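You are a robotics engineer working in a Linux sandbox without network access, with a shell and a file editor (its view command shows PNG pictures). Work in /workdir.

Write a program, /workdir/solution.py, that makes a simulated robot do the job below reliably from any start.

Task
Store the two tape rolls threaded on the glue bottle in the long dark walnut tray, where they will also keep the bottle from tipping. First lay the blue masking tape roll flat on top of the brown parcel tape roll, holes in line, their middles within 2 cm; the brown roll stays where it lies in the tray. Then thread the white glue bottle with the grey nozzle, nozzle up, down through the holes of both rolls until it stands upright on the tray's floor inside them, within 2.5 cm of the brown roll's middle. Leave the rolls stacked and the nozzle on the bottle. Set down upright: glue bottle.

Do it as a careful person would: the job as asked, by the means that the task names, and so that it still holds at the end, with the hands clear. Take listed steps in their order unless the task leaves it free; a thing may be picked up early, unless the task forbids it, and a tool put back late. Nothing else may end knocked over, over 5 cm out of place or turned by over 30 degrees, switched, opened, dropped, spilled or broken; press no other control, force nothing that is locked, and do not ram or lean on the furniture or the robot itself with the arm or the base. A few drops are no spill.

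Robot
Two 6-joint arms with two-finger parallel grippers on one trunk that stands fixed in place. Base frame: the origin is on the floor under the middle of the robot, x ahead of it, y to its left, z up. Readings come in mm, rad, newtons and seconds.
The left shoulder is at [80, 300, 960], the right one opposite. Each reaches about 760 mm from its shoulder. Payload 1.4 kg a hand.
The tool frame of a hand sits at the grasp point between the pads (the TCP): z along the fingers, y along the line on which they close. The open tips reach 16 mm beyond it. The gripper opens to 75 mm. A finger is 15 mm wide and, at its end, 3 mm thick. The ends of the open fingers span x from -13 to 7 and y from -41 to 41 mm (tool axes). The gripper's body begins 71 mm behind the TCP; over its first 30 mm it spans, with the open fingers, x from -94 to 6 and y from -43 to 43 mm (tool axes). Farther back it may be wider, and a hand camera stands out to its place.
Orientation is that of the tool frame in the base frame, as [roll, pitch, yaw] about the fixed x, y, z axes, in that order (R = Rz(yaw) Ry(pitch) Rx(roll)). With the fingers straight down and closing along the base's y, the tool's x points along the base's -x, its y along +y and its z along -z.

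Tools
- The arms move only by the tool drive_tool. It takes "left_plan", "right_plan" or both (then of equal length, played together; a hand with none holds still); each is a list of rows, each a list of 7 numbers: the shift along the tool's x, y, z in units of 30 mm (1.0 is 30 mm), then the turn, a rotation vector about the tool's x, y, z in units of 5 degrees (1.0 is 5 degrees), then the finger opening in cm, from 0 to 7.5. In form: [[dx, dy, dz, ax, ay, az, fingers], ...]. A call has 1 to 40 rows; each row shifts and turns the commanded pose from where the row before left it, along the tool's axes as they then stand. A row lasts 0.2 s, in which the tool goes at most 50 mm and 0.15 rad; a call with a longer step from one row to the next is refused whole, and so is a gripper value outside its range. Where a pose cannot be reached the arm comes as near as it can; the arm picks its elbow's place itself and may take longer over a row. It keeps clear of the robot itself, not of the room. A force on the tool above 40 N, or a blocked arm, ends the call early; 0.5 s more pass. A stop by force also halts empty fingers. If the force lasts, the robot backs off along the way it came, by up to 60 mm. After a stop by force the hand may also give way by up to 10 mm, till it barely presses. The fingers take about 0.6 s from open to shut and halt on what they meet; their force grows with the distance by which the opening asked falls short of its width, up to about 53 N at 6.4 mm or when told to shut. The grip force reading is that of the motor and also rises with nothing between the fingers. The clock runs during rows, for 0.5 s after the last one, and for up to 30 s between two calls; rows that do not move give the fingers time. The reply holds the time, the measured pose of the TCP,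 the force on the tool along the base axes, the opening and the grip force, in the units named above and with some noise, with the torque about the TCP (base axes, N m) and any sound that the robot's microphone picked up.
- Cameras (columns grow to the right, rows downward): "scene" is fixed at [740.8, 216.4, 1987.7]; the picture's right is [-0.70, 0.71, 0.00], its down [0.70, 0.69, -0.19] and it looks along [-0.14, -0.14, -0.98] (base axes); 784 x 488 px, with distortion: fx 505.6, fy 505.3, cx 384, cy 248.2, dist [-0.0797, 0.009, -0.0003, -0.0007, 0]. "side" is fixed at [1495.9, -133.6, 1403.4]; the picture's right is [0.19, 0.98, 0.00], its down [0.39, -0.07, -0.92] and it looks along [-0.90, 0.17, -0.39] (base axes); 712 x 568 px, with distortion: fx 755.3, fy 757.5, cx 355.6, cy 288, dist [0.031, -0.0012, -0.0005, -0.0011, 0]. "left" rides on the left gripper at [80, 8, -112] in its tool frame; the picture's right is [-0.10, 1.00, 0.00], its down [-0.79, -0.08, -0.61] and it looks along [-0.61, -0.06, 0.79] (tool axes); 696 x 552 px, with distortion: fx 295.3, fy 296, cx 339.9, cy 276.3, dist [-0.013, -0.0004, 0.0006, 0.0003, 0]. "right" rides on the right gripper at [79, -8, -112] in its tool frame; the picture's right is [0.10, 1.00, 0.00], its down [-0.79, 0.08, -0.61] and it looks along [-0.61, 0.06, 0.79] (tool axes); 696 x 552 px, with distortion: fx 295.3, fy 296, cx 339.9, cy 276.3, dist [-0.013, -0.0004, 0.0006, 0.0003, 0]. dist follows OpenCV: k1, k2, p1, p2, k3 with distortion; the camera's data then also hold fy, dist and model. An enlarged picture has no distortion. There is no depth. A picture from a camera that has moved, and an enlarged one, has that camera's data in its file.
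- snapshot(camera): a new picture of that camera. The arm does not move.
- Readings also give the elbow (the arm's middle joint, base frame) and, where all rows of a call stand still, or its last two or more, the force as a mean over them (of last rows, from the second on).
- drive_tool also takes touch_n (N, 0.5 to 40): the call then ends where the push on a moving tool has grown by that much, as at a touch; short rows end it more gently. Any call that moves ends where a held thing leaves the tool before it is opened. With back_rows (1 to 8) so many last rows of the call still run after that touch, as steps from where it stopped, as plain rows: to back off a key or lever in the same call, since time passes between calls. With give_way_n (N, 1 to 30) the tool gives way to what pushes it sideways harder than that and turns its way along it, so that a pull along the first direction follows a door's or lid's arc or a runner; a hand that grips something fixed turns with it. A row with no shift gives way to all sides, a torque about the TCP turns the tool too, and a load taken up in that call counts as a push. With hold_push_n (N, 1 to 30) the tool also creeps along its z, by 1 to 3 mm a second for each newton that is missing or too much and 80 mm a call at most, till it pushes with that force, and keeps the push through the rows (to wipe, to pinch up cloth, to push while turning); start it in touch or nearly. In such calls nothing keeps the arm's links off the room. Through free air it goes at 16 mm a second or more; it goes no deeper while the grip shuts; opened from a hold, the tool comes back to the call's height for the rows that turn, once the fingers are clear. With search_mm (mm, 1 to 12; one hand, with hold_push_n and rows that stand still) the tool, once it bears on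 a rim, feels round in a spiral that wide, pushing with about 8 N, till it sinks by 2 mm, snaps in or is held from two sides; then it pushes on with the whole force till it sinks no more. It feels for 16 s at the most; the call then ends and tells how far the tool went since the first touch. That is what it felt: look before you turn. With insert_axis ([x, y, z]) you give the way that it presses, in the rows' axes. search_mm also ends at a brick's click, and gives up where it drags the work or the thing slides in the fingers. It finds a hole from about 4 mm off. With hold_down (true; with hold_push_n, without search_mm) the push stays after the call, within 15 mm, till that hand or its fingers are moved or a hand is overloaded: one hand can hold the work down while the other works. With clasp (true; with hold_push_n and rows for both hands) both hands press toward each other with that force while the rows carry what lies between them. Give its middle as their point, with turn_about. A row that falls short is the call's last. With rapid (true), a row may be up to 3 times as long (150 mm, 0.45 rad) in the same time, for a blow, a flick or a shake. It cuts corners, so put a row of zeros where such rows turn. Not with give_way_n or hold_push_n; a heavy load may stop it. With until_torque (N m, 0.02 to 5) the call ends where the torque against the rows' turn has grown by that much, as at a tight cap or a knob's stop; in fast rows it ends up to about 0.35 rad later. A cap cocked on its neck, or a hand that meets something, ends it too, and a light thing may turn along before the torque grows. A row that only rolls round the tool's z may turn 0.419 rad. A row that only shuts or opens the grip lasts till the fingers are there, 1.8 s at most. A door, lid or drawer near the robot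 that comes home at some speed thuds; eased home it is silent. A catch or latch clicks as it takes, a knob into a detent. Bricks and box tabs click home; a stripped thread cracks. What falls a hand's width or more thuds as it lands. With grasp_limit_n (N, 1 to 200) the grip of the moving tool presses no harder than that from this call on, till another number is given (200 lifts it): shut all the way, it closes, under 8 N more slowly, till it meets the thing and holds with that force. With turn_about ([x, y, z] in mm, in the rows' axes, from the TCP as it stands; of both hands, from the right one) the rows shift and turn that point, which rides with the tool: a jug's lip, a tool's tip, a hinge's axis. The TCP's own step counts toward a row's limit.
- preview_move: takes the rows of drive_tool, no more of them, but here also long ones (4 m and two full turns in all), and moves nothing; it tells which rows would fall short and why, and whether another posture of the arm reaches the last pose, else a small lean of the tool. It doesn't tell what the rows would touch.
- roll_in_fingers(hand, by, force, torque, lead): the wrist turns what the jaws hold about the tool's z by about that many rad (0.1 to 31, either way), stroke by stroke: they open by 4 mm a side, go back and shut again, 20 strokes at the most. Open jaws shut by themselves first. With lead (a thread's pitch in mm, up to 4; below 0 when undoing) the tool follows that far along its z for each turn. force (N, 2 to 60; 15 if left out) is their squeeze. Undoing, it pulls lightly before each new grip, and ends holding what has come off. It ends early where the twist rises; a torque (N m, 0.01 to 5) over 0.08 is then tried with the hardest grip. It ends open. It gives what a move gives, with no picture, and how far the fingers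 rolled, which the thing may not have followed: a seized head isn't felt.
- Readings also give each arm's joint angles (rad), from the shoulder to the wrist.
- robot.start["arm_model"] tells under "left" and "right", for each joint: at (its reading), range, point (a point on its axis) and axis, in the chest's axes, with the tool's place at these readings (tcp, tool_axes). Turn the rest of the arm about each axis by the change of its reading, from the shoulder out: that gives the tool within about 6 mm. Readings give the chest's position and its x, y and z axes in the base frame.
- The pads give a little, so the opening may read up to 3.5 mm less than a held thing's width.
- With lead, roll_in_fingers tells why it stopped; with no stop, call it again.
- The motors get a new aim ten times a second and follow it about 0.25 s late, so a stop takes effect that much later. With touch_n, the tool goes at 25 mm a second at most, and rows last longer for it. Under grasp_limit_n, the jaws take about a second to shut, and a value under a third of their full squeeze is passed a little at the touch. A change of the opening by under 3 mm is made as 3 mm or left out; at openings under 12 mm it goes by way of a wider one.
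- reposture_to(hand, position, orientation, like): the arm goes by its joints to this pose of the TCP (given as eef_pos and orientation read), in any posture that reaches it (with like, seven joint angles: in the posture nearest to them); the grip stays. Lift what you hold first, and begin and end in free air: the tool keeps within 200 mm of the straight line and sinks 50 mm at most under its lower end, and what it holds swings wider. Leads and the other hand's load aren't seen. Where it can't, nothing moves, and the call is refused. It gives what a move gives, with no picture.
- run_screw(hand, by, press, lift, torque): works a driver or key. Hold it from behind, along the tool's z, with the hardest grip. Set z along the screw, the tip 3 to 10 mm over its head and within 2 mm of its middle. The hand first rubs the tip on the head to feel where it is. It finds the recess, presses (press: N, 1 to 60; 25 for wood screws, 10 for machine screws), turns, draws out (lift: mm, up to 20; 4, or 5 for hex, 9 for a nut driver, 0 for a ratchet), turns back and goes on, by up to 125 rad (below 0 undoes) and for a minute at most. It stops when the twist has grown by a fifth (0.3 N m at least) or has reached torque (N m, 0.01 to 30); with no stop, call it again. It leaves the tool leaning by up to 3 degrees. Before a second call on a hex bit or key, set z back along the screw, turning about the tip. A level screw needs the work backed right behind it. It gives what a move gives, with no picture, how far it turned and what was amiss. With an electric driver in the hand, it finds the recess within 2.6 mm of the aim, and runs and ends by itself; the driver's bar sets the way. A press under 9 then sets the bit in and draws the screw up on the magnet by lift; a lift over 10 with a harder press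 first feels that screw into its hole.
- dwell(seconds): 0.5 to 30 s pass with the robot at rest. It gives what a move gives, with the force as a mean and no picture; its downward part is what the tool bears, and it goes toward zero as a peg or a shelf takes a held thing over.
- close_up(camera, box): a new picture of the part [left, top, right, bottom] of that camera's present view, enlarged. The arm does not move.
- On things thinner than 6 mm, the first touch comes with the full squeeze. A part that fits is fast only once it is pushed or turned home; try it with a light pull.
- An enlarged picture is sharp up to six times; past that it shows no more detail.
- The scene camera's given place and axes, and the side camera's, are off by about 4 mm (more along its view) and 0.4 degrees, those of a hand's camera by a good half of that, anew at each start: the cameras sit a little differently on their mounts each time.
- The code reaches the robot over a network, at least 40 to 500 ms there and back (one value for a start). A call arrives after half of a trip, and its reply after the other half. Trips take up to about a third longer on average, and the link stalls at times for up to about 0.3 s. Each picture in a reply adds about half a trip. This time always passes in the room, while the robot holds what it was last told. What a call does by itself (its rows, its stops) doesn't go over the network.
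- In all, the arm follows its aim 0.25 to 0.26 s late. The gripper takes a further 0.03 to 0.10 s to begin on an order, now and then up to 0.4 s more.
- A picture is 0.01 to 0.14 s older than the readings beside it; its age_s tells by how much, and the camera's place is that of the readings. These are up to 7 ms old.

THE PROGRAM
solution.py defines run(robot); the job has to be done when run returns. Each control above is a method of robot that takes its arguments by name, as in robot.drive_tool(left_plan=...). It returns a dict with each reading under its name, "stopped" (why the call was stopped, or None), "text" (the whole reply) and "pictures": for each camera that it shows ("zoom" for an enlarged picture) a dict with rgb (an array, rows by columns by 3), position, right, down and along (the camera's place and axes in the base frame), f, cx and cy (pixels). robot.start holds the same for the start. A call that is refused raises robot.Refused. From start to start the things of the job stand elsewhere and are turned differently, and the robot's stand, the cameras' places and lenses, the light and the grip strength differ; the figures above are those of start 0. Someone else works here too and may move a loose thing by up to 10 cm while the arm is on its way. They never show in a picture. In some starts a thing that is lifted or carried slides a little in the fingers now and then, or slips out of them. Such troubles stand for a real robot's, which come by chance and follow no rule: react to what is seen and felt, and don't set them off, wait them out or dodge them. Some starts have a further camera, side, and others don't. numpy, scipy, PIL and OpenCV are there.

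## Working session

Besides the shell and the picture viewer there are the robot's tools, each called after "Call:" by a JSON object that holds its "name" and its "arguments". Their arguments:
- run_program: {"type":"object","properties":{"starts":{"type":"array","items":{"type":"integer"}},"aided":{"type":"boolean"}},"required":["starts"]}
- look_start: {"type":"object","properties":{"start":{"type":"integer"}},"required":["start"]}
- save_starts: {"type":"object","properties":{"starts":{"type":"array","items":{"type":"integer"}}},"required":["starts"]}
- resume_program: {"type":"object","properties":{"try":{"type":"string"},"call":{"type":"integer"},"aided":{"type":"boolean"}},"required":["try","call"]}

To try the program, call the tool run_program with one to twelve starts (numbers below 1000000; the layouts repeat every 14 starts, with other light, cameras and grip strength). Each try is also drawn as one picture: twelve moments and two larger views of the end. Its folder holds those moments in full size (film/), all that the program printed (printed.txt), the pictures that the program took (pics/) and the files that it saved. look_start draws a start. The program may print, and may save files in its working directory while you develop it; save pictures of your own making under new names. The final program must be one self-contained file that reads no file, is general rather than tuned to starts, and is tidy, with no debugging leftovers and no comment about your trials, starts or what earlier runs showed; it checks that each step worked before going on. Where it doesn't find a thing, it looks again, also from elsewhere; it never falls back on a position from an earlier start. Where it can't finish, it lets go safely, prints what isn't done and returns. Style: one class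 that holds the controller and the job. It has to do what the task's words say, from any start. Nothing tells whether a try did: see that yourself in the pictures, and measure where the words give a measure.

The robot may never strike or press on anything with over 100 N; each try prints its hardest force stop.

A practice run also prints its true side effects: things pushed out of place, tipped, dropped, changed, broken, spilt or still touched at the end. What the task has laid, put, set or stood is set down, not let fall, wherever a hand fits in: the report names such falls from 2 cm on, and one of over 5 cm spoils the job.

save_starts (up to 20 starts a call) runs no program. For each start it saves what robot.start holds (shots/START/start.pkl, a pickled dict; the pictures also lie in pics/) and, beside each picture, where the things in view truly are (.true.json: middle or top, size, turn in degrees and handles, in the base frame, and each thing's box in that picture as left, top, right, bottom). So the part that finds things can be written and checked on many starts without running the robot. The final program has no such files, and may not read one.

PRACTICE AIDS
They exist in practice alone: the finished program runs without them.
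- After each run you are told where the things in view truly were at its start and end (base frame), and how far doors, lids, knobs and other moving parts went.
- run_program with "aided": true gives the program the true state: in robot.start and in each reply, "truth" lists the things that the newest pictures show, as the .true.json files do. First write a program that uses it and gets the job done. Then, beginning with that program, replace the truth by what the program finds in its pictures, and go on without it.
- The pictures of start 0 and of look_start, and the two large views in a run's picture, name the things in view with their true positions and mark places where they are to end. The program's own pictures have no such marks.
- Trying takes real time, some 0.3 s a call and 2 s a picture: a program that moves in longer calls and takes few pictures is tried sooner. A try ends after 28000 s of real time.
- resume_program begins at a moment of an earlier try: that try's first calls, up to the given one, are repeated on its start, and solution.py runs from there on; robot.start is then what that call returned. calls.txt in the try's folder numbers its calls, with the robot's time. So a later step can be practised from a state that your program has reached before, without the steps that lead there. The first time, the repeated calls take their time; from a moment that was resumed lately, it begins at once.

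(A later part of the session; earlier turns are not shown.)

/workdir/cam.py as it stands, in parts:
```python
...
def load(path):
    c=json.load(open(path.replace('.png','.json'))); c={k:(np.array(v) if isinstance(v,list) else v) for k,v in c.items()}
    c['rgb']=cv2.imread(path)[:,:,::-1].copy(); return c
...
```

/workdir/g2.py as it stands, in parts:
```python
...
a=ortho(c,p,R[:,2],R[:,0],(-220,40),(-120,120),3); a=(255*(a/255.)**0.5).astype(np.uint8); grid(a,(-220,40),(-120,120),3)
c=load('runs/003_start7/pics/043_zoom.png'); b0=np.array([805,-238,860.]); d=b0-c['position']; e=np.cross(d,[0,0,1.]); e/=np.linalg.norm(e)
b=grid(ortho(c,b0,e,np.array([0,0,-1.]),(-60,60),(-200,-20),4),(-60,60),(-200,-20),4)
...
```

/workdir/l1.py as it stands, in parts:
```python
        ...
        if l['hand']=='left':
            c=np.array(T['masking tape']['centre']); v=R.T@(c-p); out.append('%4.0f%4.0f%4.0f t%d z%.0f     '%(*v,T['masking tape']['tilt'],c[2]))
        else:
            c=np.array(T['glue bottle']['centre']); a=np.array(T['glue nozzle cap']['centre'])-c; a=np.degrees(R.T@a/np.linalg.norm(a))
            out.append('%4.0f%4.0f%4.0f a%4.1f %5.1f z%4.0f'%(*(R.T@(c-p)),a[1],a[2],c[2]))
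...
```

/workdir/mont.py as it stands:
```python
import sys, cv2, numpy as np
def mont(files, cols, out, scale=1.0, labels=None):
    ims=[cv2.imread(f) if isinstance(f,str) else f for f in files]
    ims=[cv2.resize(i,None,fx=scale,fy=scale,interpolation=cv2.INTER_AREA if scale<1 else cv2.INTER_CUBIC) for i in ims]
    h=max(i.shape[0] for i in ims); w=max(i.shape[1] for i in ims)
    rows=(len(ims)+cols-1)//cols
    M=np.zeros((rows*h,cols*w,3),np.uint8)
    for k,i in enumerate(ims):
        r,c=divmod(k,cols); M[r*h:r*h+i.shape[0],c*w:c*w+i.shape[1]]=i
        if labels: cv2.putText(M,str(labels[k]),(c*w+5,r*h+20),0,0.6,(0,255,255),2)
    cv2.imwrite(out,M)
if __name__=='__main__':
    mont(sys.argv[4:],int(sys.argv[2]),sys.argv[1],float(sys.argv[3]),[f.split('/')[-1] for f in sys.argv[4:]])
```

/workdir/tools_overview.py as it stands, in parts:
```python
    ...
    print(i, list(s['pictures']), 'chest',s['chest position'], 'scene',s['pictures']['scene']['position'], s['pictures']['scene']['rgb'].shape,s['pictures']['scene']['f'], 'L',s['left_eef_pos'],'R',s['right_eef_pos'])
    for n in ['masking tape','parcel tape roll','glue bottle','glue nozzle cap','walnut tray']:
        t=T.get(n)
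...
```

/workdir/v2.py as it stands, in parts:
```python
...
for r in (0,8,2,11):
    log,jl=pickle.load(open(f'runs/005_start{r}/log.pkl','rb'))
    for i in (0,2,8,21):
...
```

View /workdir/view/a.png

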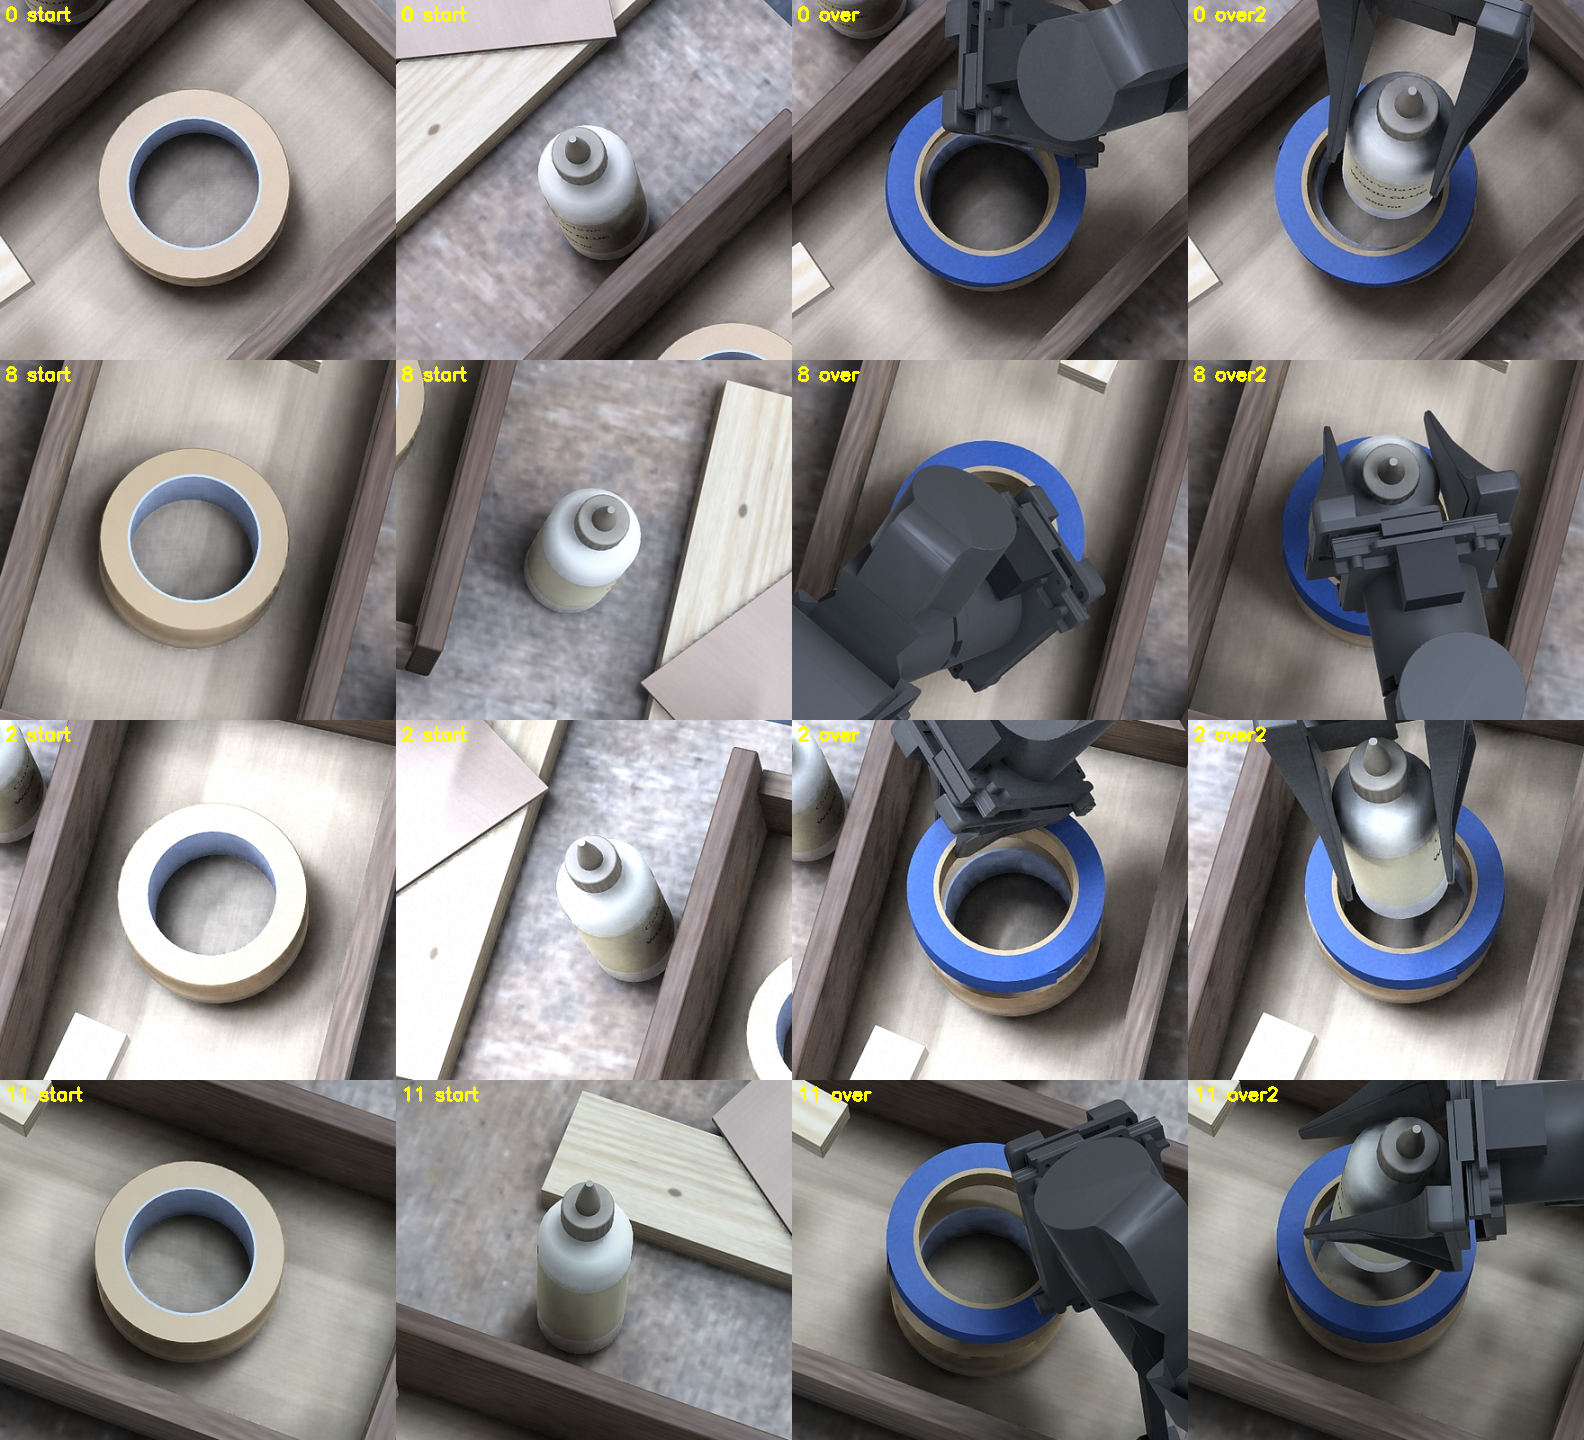

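```bash
cd /workdir; cat > vis.py <<'E'
import cv2
import numpy as np
from scipy.spatial.transform import Rotation

UP = np.array([0.0, 0.0, 1.0])

# Round things as profiles from the foot up: (radius, height, whether a line shows there).
BLUE = dict(hole=38.0, profile=[(56, 0, 1), (56, 25, 1), (41, 25, 1), (38, 25, 1)])
BROWN = dict(hole=37.0, profile=[(54.3, 0, 1), (54.3, 48, 1), (37.5, 48, 1)])
BOTTLE = dict(hole=-1.0, profile=[
    (26, 0, 1), (27, 3, 0), (27, 15, 1), (27, 92, 1), (27, 112, 0), (24, 122, 0), (18, 131, 0),
    (12, 135, 0), (14.5, 135, 1), (14.5, 152, 1), (7, 153, 1), (2, 176, 1)])


def unit(v):
    return v / np.linalg.norm(v, axis=-1, keepdims=True)


def turn(rotvec):
    return Rotation.from_rotvec(rotvec).as_matrix()


def camera_axes(pic):
    return np.array([pic["right"], pic["down"], pic["along"]])


def project(pic, points):
    """Pixels of base-frame points."""
    seen = (points - pic["position"]) @ camera_axes(pic).T
    x, y = np.moveaxis(seen[..., :2] / np.maximum(seen[..., 2:], 1.0), -1, 0)
    k1, k2, p1, p2, _ = pic.get("dist", np.zeros(5))
    r2 = np.minimum(x * x + y * y, 3.0)
    gain = 1 + k1 * r2 + k2 * r2 * r2
    u = x * gain + 2 * p1 * x * y + p2 * (r2 + 2 * x * x)
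    v = y * gain + 2 * p2 * x * y + p1 * (r2 + 2 * y * y)
    return np.stack([pic["cx"] + pic["f"] * u, pic["cy"] + pic.get("fy", pic["f"]) * v], -1)


def sample(image, pixels):
    """Values of a float image at a 2-d array of pixels; zero outside it."""
    pixels = pixels.astype(np.float32)
    return cv2.remap(image, pixels[..., 0], pixels[..., 1], cv2.INTER_LINEAR)


def edge_tensor(rgb, blur=0.8):
    """Per pixel: the squared colour gradient, and its direction as a double angle."""
    image = cv2.GaussianBlur(np.log(rgb.astype(np.float32) + 20), (0, 0), blur)
    gx, gy = cv2.Scharr(image, -1, 1, 0) / 32, cv2.Scharr(image, -1, 0, 1) / 32
    return np.dstack([(gx * gx + gy * gy).sum(2), (gx * gx - gy * gy).sum(2), 2 * (gx * gy).sum(2)])


def blueness(rgb):
    r, g, b = np.moveaxis(rgb.astype(np.float32), -1, 0)
    return (b - (r + g) / 2) / (b + (r + g) / 2 + 15)


def outline(shape, eye, spacing=4.0):
    """Points and tangents of the lines that a round thing shows to an eye, in its own frame."""
    r, z, marked = np.array(shape["profile"], float).T
    far, bearing = np.hypot(eye[0], eye[1]), np.arctan2(eye[1], eye[0])
    dr, dz = np.diff(r), np.diff(z)
    points, tangents = [], []
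    for i in range(len(r)):
        a = np.linspace(0, 2 * np.pi, max(8, int(2 * np.pi * r[i] / spacing)), endpoint=False)
        if not marked[i]:
            faces = [dz[k] * (far * np.cos(a - bearing) - r[i]) > dr[k] * (eye[2] - z[i]) for k in (i - 1, i)]
            a = a[faces[0] != faces[1]]
        points.append(np.c_[r[i] * np.cos(a), r[i] * np.sin(a), z[i] + 0 * a])
        tangents.append(np.c_[-np.sin(a), np.cos(a), 0 * a])
    for i in np.flatnonzero(dz > 1.5):
        grazing = (r[i] + dr[i] / dz[i] * (eye[2] - z[i])) / max(far, 1e-6)
        if abs(grazing) < 1:
            sine = far / np.linalg.norm(eye)
            count = int(np.ceil(np.hypot(dr[i], dz[i] * sine) / spacing))
            share = (np.arange(count)[:, None] + 0.5) / count
            for a in bearing + np.arccos(grazing) * np.array([-1, 1]):
                out = np.array([np.cos(a), np.sin(a), 0])
                along = dr[i] * out + dz[i] * UP
                points.append(r[i] * out + z[i] * UP + share * along)
                tangents.append(np.tile(unit(along), (count, 1)))
    points, tangents = np.vstack(points), np.vstack(tangents)
    way = points[:, None] + unit(eye - points)[:, None] * np.geomspace(2, 170, 30)[:, None]
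    radius, height = np.hypot(way[..., 0], way[..., 1]), way[..., 2]
    wall = np.interp(height, z + 1e-3 * np.arange(len(z)), r, left=0, right=0)
    hidden = ((radius < wall - 0.4) & (radius > shape["hole"] + 0.6)).any(1)
    return points[~hidden], tangents[~hidden]


def normals(pic, points, tangents):
    pixels = project(pic, points)
    along = unit(project(pic, points + 0.3 * tangents) - pixels + 1e-9)
    return pixels, along[..., ::-1] * [1, -1]


def double_angle(n):
    return np.stack([n[..., 0] ** 2 - n[..., 1] ** 2, 2 * n[..., 0] * n[..., 1]], -1)


def agreement(tensor, blur=1.0, floor=0.03):
    """Edge directions of unit strength, as a double angle per pixel."""
    return cv2.GaussianBlur(tensor[..., 1:] / (tensor[..., :1] + floor ** 2), (0, 0), blur)


def match(pic, field, points, tangents, shifts):
    """How well the lines agree with the picture's edges after each of many shifts."""
    pixels, normal = normals(pic, points, tangents)
    wanted = double_angle(normal)
    return np.concatenate([
        (sample(field, project(pic, points + part[:, None])) * wanted).sum(-1).mean(-1)
        for part in np.array_split(shifts, len(shifts) // 4000 + 1)])


def fit(pic, tensor, lines, x0, mean, spread, reaches=(6, 4, 3, 2, 2)):
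    """Draws a model's lines onto the picture's edges.

    lines(x) gives a function of the parameters that returns points and tangents.
    Returns the parameters, their information and the share of the lines that found an edge.
    """
    x = np.array(x0, float)
    prior = np.linalg.inv(spread)
    for reach in reaches:
        placed = lines(x)
        pixels, normal = normals(pic, *placed(x))
        offsets = np.arange(-reach, reach + 0.01, 0.25)
        across = sample(tensor, pixels[:, None] + offsets[:, None] * normal[:, None])
        strength = np.sqrt(np.maximum((across[..., 1:] * double_angle(normal)[:, None]).sum(-1), 0))
        peaks = (strength >= np.roll(strength, 1, 1)) & (strength > np.roll(strength, -1, 1))
        peaks[:, [0, -1]] = False
        merit = peaks * strength / (strength + 0.06) * np.exp(-(offsets / reach) ** 2)
        best = merit.argmax(1)
        weight, gap = merit.max(1), offsets[best]
        steps = np.sqrt(np.diag(spread)) * 1e-3
        slope = np.stack([((project(pic, placed(x + step)[0]) - pixels) * normal).sum(1) / step.sum()
                          for step in np.diag(steps)], 1)
        change = np.zeros(len(x))
        for _ in range(5):
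            miss = gap - slope @ change
            trust = 0.25 * weight / (1 + (miss / (0.3 * reach)) ** 2) ** 2
            information = slope.T @ (slope * trust[:, None])
            change = np.linalg.solve(information + prior, slope.T @ (trust * gap) + prior @ (mean - x))
        x += change
    found = (weight > 0.2) & (np.abs(miss) < 1.2)
    return x, information, found
E
cat > t1.py <<'E'
from vis import *
import pickle,sys
from mont import mont
np.set_printoptions(precision=1,suppress=True,linewidth=200)
def rigid(shape,pic,foot):
    def lines(x):
        R=turn(x[3:]); P,T=outline(shape,R.T@(pic['position']-foot-x[:3]),2.5)
        return lambda y:(P@turn(y[3:]).T+foot+y[:3],T@turn(y[3:]).T)
    return lines
def grid(*rs): return np.stack(np.meshgrid(*rs,indexing='ij'),-1).reshape(-1,len(rs))
def draw(pic,P,found,w=200):
    im=cv2.resize(pic['rgb'][:,:,::-1],None,fx=2,fy=2,interpolation=cv2.INTER_CUBIC); uv=project(pic,P)*2+.5
    for p,f in zip(uv,found): cv2.circle(im,tuple((p*8).astype(int)),12,(0,255,0) if f else (0,0,255),-1,cv2.LINE_AA,3)
    c=((uv.min(0)+uv.max(0))/2).astype(int); im=cv2.copyMakeBorder(im,w,w,w,w,0); c=np.clip(c,0,None)
    return im[c[1]:c[1]+2*w,c[0]:c[0]+2*w].copy()
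if __name__=='__main__':
  ims=[]
  for r in (0,8,2,11):
    log,_=pickle.load(open(f'runs/005_start{r}/log.pkl','rb'))
    for k,shape,name,hh in ((0,BROWN,'parcel tape roll',24),(1,BLUE,'masking tape',12),(2,BOTTLE,'glue bottle',74),(8,BLUE,'masking tape',12),(21,BOTTLE,'glue bottle',74)):
        l=log[k]; pic=l['scene']; foot=np.array(l['truth'][name]['centre'])-hh*UP
        ten=edge_tensor(pic['rgb']); P,T=outline(shape,pic['position']-foot,3)
        a=np.arange(-20,20.1,1); S=grid(a,a,[0.]); sc=match(pic,agreement(ten),P+foot,T,S); b=S[sc.argmax()]
        x0=np.r_[b,0,0,0]; L=rigid(shape,pic,foot)
        ang=0.003 if k<3 else 0.1
        x,inf,found=fit(pic,ten,L,x0,x0*[1,1,0,0,0,0],np.diag(np.array([10,10,1,ang,ang,.001])**2))
        print(r,k,name[:6],b,'%.2f'%sc.max(),'2nd %.2f'%sc[np.linalg.norm(S-b,axis=1)>6].max(),x[:3],np.degrees(x[3:]),'%.2f'%found.mean())
        ims.append(draw(pic,L(x)(x)[0],found if len(found)==len(L(x)(x)[0]) else np.ones(9999),240))
  mont(ims,5,'view/a.png',0.75)
E
python3 t1.py
```

```text
0 0 parcel [5. 2. 0.] 0.87 2nd 0.56 [ 5.2  2.2 -0.2] [ 0. -0. -0.] 0.88
0 1 maskin [6. 4. 0.] 0.76 2nd 0.42 [5.7 3.6 0.5] [ 0.  0. -0.] 0.84
0 2 glue b [4. 1. 0.] 0.65 2nd 0.41 [4.4 1.6 0. ] [ 0. -0.  0.] 0.88
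0 8 maskin [4. 3. 0.] 0.64 2nd 0.32 [2.5 1.2 0.2] [-4.2  2.3 -0. ] 0.76
0 21 glue b [-5.  0.  0.] 0.36 2nd 0.33 [-4.6 -0.4  0. ] [-0.4 -0.1  0. ] 0.43
8 0 parcel [-6.  2.  0.] 0.81 2nd 0.39 [-5.7  2.4  0. ] [-0.  0.  0.] 0.66
8 1 maskin [-4.  1.  0.] 0.65 2nd 0.29 [-4.3  0.7 -0.4] [-0.  0. -0.] 0.76
8 2 glue b [-6.  3.  0.] 0.68 2nd 0.33 [-5.6  2.6 -0.1] [ 0.  -0.1  0. ] 0.90
8 8 maskin [-6.  1.  0.] 0.25 2nd 0.14 [-5.4  1.1 -0. ] [-0.9 -1.8 -0. ] 0.34
8 21 glue b [-13.   8.   0.] 0.16 2nd 0.16 [-14.3   8.7  -0. ] [0.4 0.7 0. ] 0.29
2 0 parcel [0. 9. 0.] 0.71 2nd 0.42 [-0.2  9.2 -0.2] [ 0. -0.  0.] 0.63
2 1 maskin [2. 9. 0.] 0.88 2nd 0.46 [ 1.6  8.5 -0.8] [-0. -0.  0.] 1.00
2 2 glue b [-1. 10.  0.] 0.54 2nd 0.35 [-1.1  9.8 -0. ] [ 0.  0. -0.] 0.68
2 8 maskin [0. 9. 0.] 0.71 2nd 0.39 [ 1.4  9.1 -0.3] [-1.1 -2.8  0. ] 0.76
2 21 glue b [-4.  5.  0.] 0.34 2nd 0.31 [-3.9  3.8 -0. ] [-0.6 -0.  -0. ] 0.36
11 0 parcel [5. 3. 0.] 0.83 2nd 0.53 [5.  2.9 0. ] [0. 0. 0.] 0.75
11 1 maskin [4. 2. 0.] 0.90 2nd 0.47 [ 3.9  2.3 -0.2] [0. 0. 0.] 0.99
11 2 glue b [5. 3. 0.] 0.58 2nd 0.41 [ 5.   2.8 -0.1] [-0.  -0.1 -0. ] 0.77
11 8 maskin [4. 3. 0.] 0.53 2nd 0.34 [ 4.9  1.7 -0.1] [-1.9 -2.8  0. ] 0.73
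11 21 glue b [-4.  4.  0.] 0.17 2nd 0.16 [-4.5  5.6 -0. ] [0.9 0.2 0. ] 0.37
```

View /workdir/view/a.png

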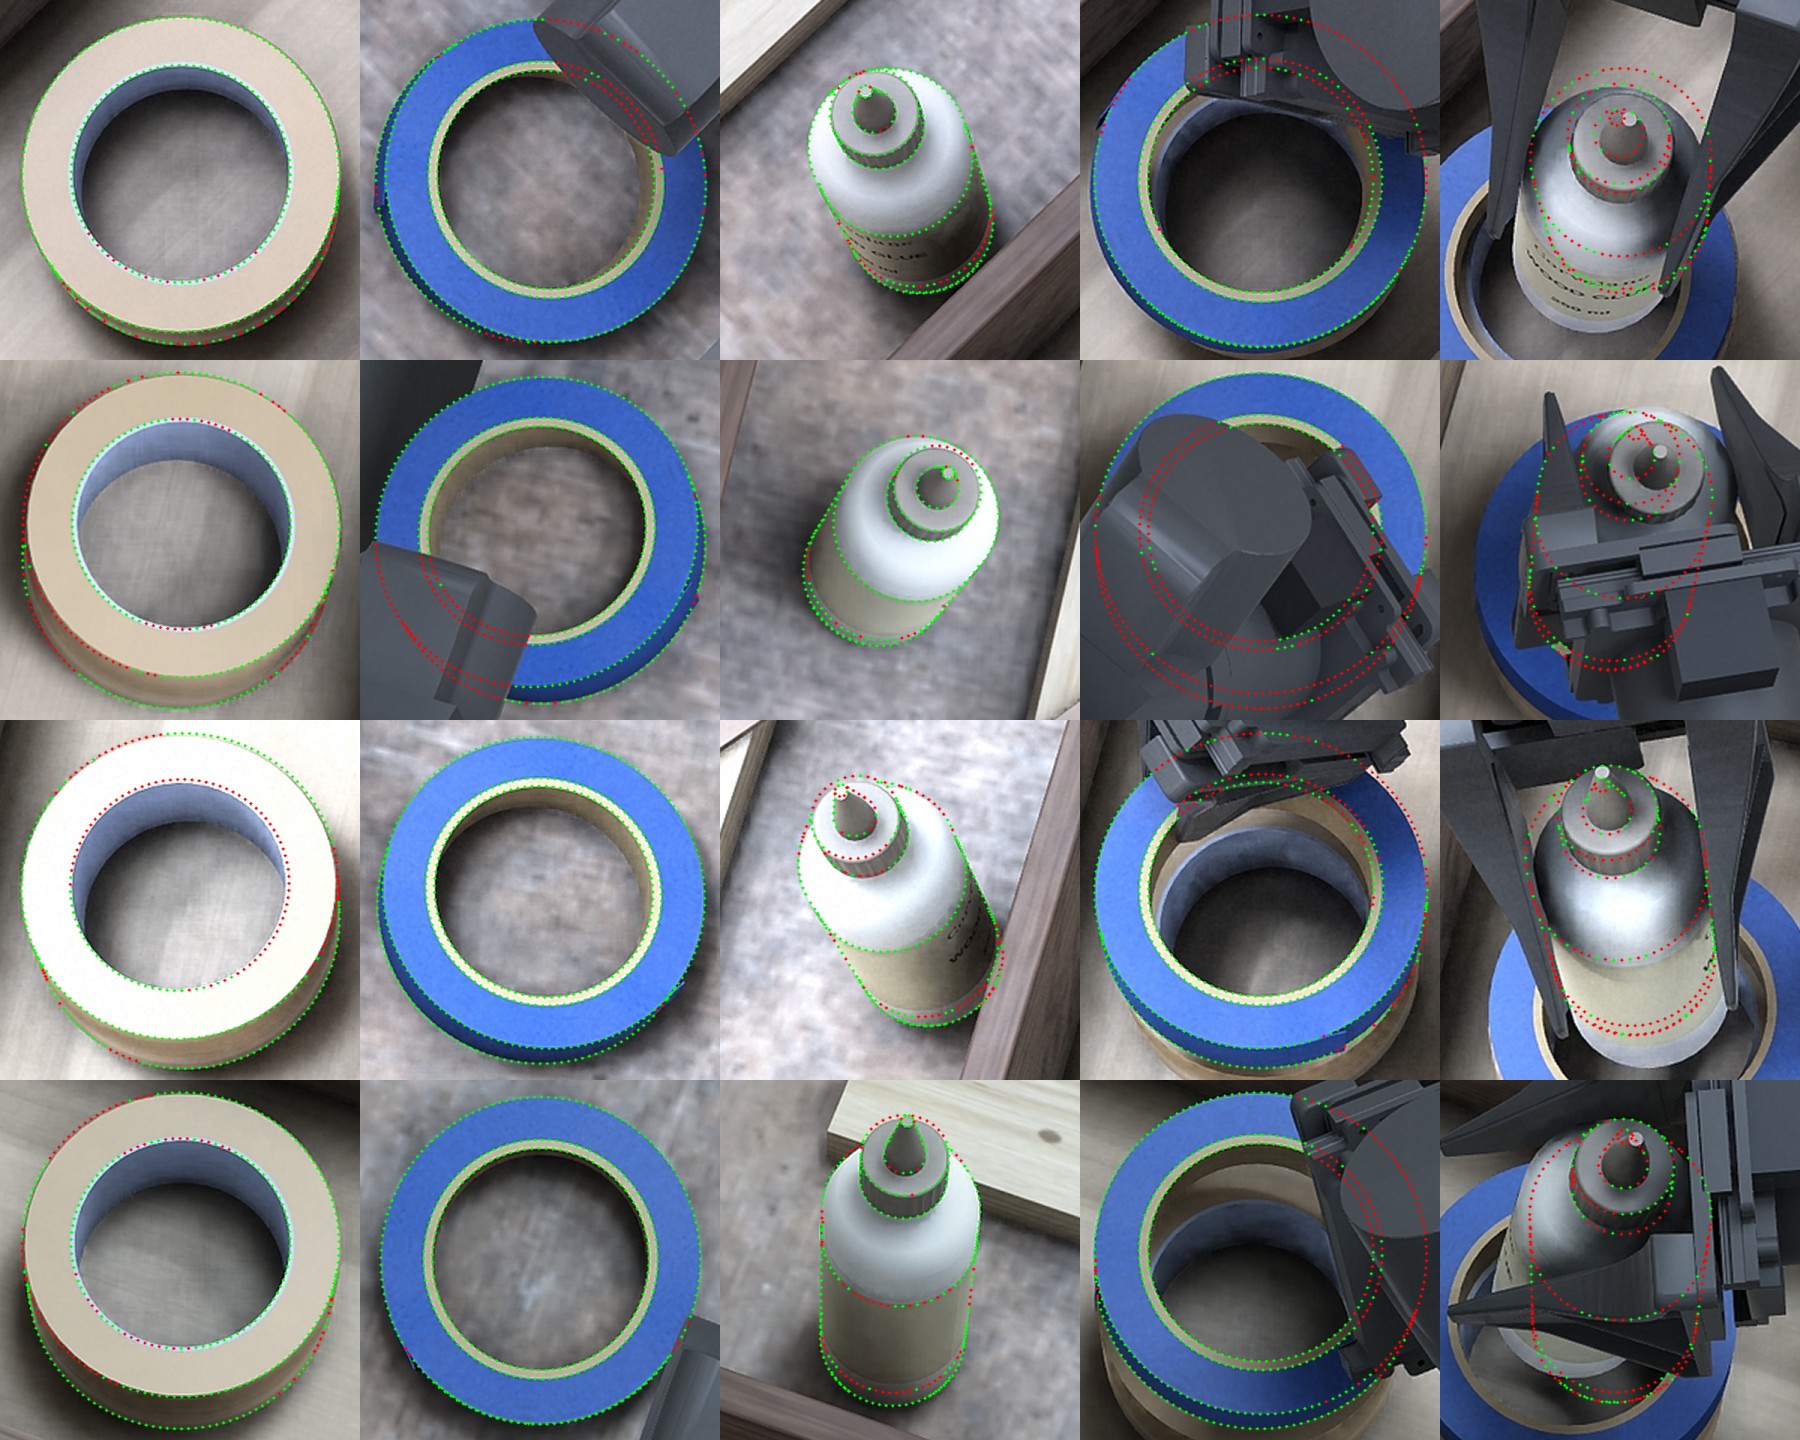

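```bash
cd /workdir; cat >> vis.py <<'E'


from scipy.spatial import ConvexHull


def box(xs, ys, zs):
    return np.array([[x, y, z] for x in xs for y in ys for z in zs], float)


def hand_parts(opening, lens):
    """Corners of the convex parts of a hand in its tool frame; lens is its camera there."""
    parts = []
    for side in (-1, 1):
        plate = [(7, 0, 16), (-8, 0, 16), (-62, 0, -38), (-92, 0, -48), (-92, 0, -71), (10, 0, -71),
                 (7, 3.5, 16), (-8, 3.5, 16), (10, 22, -60), (10, 22, -71), (-92, 12, -52), (-92, 12, -71)]
        parts.append((np.array(plate) + [0, opening / 2, 0]) * [1, side, 1])
    a = np.arange(8) * np.pi / 4
    ring = np.c_[np.cos(a), np.sin(a)] * 30
    parts.append(box((-94, 6), (-46, 46), (-90, -68)))
    parts.append(np.array([(x - 44, y, z) for x, y in ring for z in (-197, -90)]))
    parts.append(np.array([(x, y, z - 167) for y, z in ring for x in (-140, -70)]))
    place, axes = lens
    cube = place + box((-12, 12), (-12, 12), (-26, -2)) @ axes
    parts.append(box((-15, 80), cube[:, 1].mean() + np.array([-6, 6]), (-128, -116)))
    parts.append(cube)
    return parts


def in_sight(points, eye, parts):
    """Whether the sight lines to the points pass all the convex parts."""
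    free = np.ones(len(points), bool)
    for corners in parts:
        faces = ConvexHull(corners).equations
        near = faces[:, :3] @ eye + faces[:, 3]
        rate = (points - eye) @ faces[:, :3].T + 1e-9
        cross = -near / rate
        enter = np.where(rate < 0, cross, 0).max(1)
        leave = np.where(rate > 0, cross, 0.98).min(1)
        free &= np.maximum(enter, 0) >= np.minimum(leave, 0.98)
    return free
E
cat > t2.py <<'E'
from t1 import *
def lens(l):
    p,R=l['pose']; c=l['cam']; return R.T@(c['position']-p),camera_axes(c)@R
def hull(im,pic,parts):
    for c in parts:
        uv=project(pic,c).astype(np.float32); cv2.polylines(im,[cv2.convexHull(uv).astype(np.int32)],True,(0,255,255),1)
def handfit(l,shape,foot,show=None):
    p,R=l['pose']; pic=l['cam']; ten=edge_tensor(pic['rgb']); fld=agreement(ten,1.5)
    parts=[c@R.T+p for c in hand_parts(l['gap'],lens(l))[:5]]
    H,W=pic['rgb'].shape[:2]
    # x = (shift, turn) of the hand; world point -> read frame
    def back(P,x): return (P-p-x[:3])@turn(x[3:])+p
    def lines(x):
        eye=turn(x[3:])@(pic['position']-p)+p+x[:3]
        P,T=outline(shape,eye-foot,3); P=P+foot
        uv=project(pic,back(P,x)); ok=in_sight(back(P,x),pic['position'],parts)&(uv>3).all(1)&(uv<[W-4,H-4]).all(1)
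        P,T=P[ok],T[ok]
        return lambda y:(back(P,y),T@turn(y[3:]))
    best=[]
    a=np.arange(-18,18.1,3); S=grid(a,a,a)
    for w in grid([-4,0,4],[-4,0,4]):
        x=np.r_[0,0,0,np.radians(w),0]; sc=match(pic,fld,*lines(x)(x),S); x[:3]=-turn(x[3:])@S[sc.argmax()]
        best.append((sc.max(),x))
    best.sort(key=lambda b:-b[0]); out=[]
    for sc,x in best[:3]:
        x,inf,found=fit(pic,ten,lines,x,np.zeros(6),np.diag(np.array([8,8,8,.06,.06,.06])**2),(6,4,4,3,3,2,2))
        out.append((match(pic,agreement(ten),*lines(x)(x),np.zeros((1,3)))[0],x,inf,found))
    sc,x,inf,found=max(out,key=lambda o:o[0])
    cov=np.linalg.inv(inf+np.diag(np.array([8,8,8,.06,.06,.06])**-2.))
    if show is not None:
        im=pic['rgb'][:,:,::-1].copy(); hull(im,pic,parts); P=lines(x)(x)[0]
        for q,f in zip(project(pic,P),list(found)+[1]*99): cv2.circle(im,tuple((q*8).astype(int)),8,(0,255,0) if f else (0,0,255),-1,cv2.LINE_AA,3)
        show.append(im[:420,60:640])
    return x,sc,found.mean(),np.sqrt(np.diag(cov))
if __name__=='__main__':
  ims=[]
  for r in (0,8,2,11):
    log,_=pickle.load(open(f'runs/005_start{r}/log.pkl','rb'))
    for k in (3,4,5,8,9,13,14,15,16,26,27):
        l=log[k]; shape,name,hh=(BLUE,'masking tape',12) if k<6 else (BROWN,'parcel tape roll',24) if k<10 else (BOTTLE,'glue bottle',74)
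        foot=np.array(l['truth'][name]['centre'])-hh*UP
        x,sc,fo,sd=handfit(l,shape,foot,ims if r in (0,2) and k in (3,5,8,13,14,16) else None)
        print('%2d %2d %-6s'%(r,k,l['tag']),'%5.1f %5.1f %5.1f |%5.1f %5.1f %5.1f'%(*x[:3],*np.degrees(x[3:])),'sc %.2f f %.2f'%(sc,fo),sd[:3],np.degrees(sd[3:]))
  mont(ims,3,'view/a.png',0.95)
E
time python3 t2.py
```

```text
 0  3 hover    3.7  -2.7  -4.5 |  1.6   1.1  -0.8 sc 0.92 f 0.99 [2.2 1.9 0.4] [0.2 0.2 3.2]
 0  4 hover2   4.2  -0.3  -4.3 |  1.6   1.0  -0.6 sc 0.90 f 0.95 [2.5 0.7 0.2] [0.2 0.2 3.2]
 0  5 at       4.5  -0.0  -4.8 |  1.5   1.0  -0.6 sc 0.83 f 0.84 [2.5 0.6 0.2] [0.2 0.2 3.3]
 0  8 over     5.6   1.5  -7.6 |  1.4  -0.6  -0.4 sc 0.41 f 0.44 [1.8 1.7 0.4] [0.4 0.4 3.3]
 0  9 over2    4.6   2.6  -7.5 |  0.0  -0.3  -0.2 sc 0.31 f 0.27 [1.8 1.6 0.5] [0.3 0.4 3.3]
 0 13 hover   -6.5   6.2  17.8 |  3.9  -4.9   2.3 sc 0.36 f 0.53 [3.8 5.  4. ] [0.6 2.4 2.7]
 0 14 hover2  -9.0   7.3  22.7 |  3.9  -1.5   1.2 sc 0.47 f 0.62 [2.1 2.8 1.5] [0.4 1.5 3.2]
 0 15 hover3 -15.6   2.7  14.1 |  1.1  -0.1  -0.5 sc 0.39 f 0.43 [1.2 0.9 0.9] [0.5 1.  3.4]
 0 16 at     -11.6   4.4  19.9 |  4.2  -3.9  -0.6 sc 0.60 f 0.68 [0.8 1.  0.7] [0.2 0.7 3.4]
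 0 26 up     -14.0   4.0  14.9 |  2.8   1.6  -0.6 sc 0.55 f 0.64 [1.5 0.9 0.7] [0.7 1.3 3.4]
 0 27 away    -4.5   7.9  14.3 |  4.1  -2.3   2.9 sc 0.45 f 0.62 [4.5 5.  3.7] [1.3 2.1 2.8]
 8  3 hover    0.5  -2.9  -8.0 |  0.6   2.1  -0.4 sc 0.90 f 0.97 [2.2 2.  0.4] [0.2 0.2 3.2]
 8  4 hover2   0.5  -1.4  -7.9 |  0.7   2.0  -0.1 sc 0.88 f 0.96 [2.6 0.9 0.2] [0.2 0.2 3.2]
 8  5 at       1.1  -1.5  -6.9 |  0.6   1.7  -0.2 sc 0.82 f 0.89 [2.6 0.8 0.2] [0.1 0.1 3.2]
 8  8 over    -2.0  -3.5 -10.9 |  2.1   1.0  -0.2 sc 0.55 f 0.56 [2.  2.  0.3] [0.3 0.3 3.2]
 8  9 over2    1.0  -0.3 -10.5 |  1.4   2.3  -0.1 sc 0.34 f 0.34 [2.  1.9 0.6] [0.4 0.4 3.2]
 8 13 hover   -6.5   1.2  16.9 |  2.3  -2.8   0.7 sc 0.42 f 0.64 [3.1 5.  3.6] [0.5 1.9 2.7]
 8 14 hover2  -6.4   0.8  18.1 |  1.9  -1.3   0.2 sc 0.42 f 0.61 [1.8 2.7 1.2] [0.4 1.3 3.2]
 8 15 hover3 -12.9  -0.2  12.3 |  0.7   0.4  -0.2 sc 0.45 f 0.57 [0.8 1.  0.6] [0.3 0.7 3.4]
 8 16 at     -10.8   0.7  13.0 |  2.7  -4.1  -0.2 sc 0.39 f 0.58 [0.7 1.1 0.6] [0.3 0.7 3.4]
 8 26 up      -6.7   0.9  13.0 |  1.1   1.5  -0.2 sc 0.57 f 0.69 [1.2 1.  0.5] [0.5 1.  3.4]
 8 27 away    -0.4   4.3  12.5 |  2.9  -2.8   1.3 sc 0.49 f 0.67 [4.8 5.  4. ] [1.8 2.3 2.8]
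 2  3 hover    2.7   1.6  -5.2 |  0.3   1.6  -0.1 sc 0.90 f 0.99 [2.  1.9 0.4] [0.3 0.2 3.2]
 2  4 hover2   2.3  -0.2  -4.4 |  0.2   1.6  -0.3 sc 0.88 f 0.95 [2.5 0.8 0.2] [0.2 0.2 3.3]
 2  5 at       2.3   1.6  -3.9 |  0.1   1.2  -0.3 sc 0.83 f 0.84 [2.5 0.8 0.2] [0.2 0.2 3.3]
 2  8 over     3.9   2.5  -6.5 |  0.3   0.5  -0.1 sc 0.55 f 0.53 [1.9 1.7 0.4] [0.3 0.3 3.3]
 2  9 over2    3.3   2.3  -6.8 |  0.7   1.7  -0.1 sc 0.37 f 0.39 [1.8 1.7 0.4] [0.3 0.4 3.3]
 2 13 hover   -2.8  -0.4  -7.7 |  2.1   1.4   0.0 sc 0.32 f 0.57 [2.7 4.9 2.4] [0.4 1.5 2.7]
 2 14 hover2  -8.6  -0.4  -9.4 |  2.3  -0.3   0.1 sc 0.47 f 0.57 [1.7 2.9 0.8] [0.4 1.2 3.2]
 2 15 hover3  -6.5   4.2  -3.8 |  2.6   2.0  -0.5 sc 0.47 f 0.56 [0.9 1.4 0.6] [0.3 0.8 3.4]
 2 16 at      -4.9   2.8  -3.0 |  2.5   0.6  -0.4 sc 0.56 f 0.64 [0.7 1.6 0.7] [0.3 0.8 3.4]
 2 26 up      -5.7  -0.1  -7.1 |  2.8   1.5  -0.1 sc 0.47 f 0.57 [1.  1.1 0.5] [0.6 1.  3.4]
 2 27 away     0.1  -0.3  -3.8 |  0.8   2.3  -0.1 sc 0.51 f 0.71 [4.4 4.8 3.1] [1.1 1.7 2.8]
11  3 hover   -4.7   0.2   4.8 |  0.3  -1.2   0.6 sc 0.91 f 0.98 [2.1 2.3 0.4] [0.2 0.2 3.2]
11  4 hover2  -4.2   3.3   5.0 |  0.3  -1.1   0.7 sc 0.89 f 0.98 [2.3 1.1 0.2] [0.2 0.2 3.3]
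11  5 at      -4.3   3.1   5.8 |  0.1  -1.6   0.8 sc 0.81 f 0.79 [2.4 1.2 0.2] [0.2 0.2 3.2]
11  8 over    -3.2   1.8   2.2 | -0.1  -1.6   0.5 sc 0.53 f 0.62 [1.8 2.1 0.4] [0.3 0.3 3.2]
11  9 over2   -7.9   4.7   5.8 | -0.2  -0.6   1.3 sc 0.33 f 0.56 [1.7 2.4 0.5] [0.3 0.4 3.2]
11 13 hover    7.9  -3.2  -3.2 | -3.8  -0.5  -1.4 sc 0.41 f 0.67 [2.9 4.6 3.4] [0.6 1.9 2.8]
11 14 hover2   4.6  -2.9  -7.1 | -3.4  -2.9  -0.5 sc 0.57 f 0.71 [1.1 2.1 0.5] [0.4 0.8 3.3]
11 15 hover3   7.0  -1.7  -0.2 | -1.1  -3.8   0.3 sc 0.50 f 0.75 [0.5 2.  0.8] [0.4 0.5 3.3]
11 16 at       8.6  -2.2  -1.4 | -1.8  -2.7   0.3 sc 0.43 f 0.67 [0.5 2.2 0.7] [0.5 0.7 3.3]
11 26 up       5.1  -4.6  -5.3 | -2.7  -4.4   0.4 sc 0.46 f 0.55 [0.6 1.4 0.5] [0.5 0.6 3.4]
11 27 away     7.5  -3.7  -4.7 | -3.1  -0.7  -2.0 sc 0.47 f 0.67 [4.2 4.7 3. ] [1.3 1.7 2.8]
real	0m19.078s
user	0m18.282s
sys	0m1.448s
```

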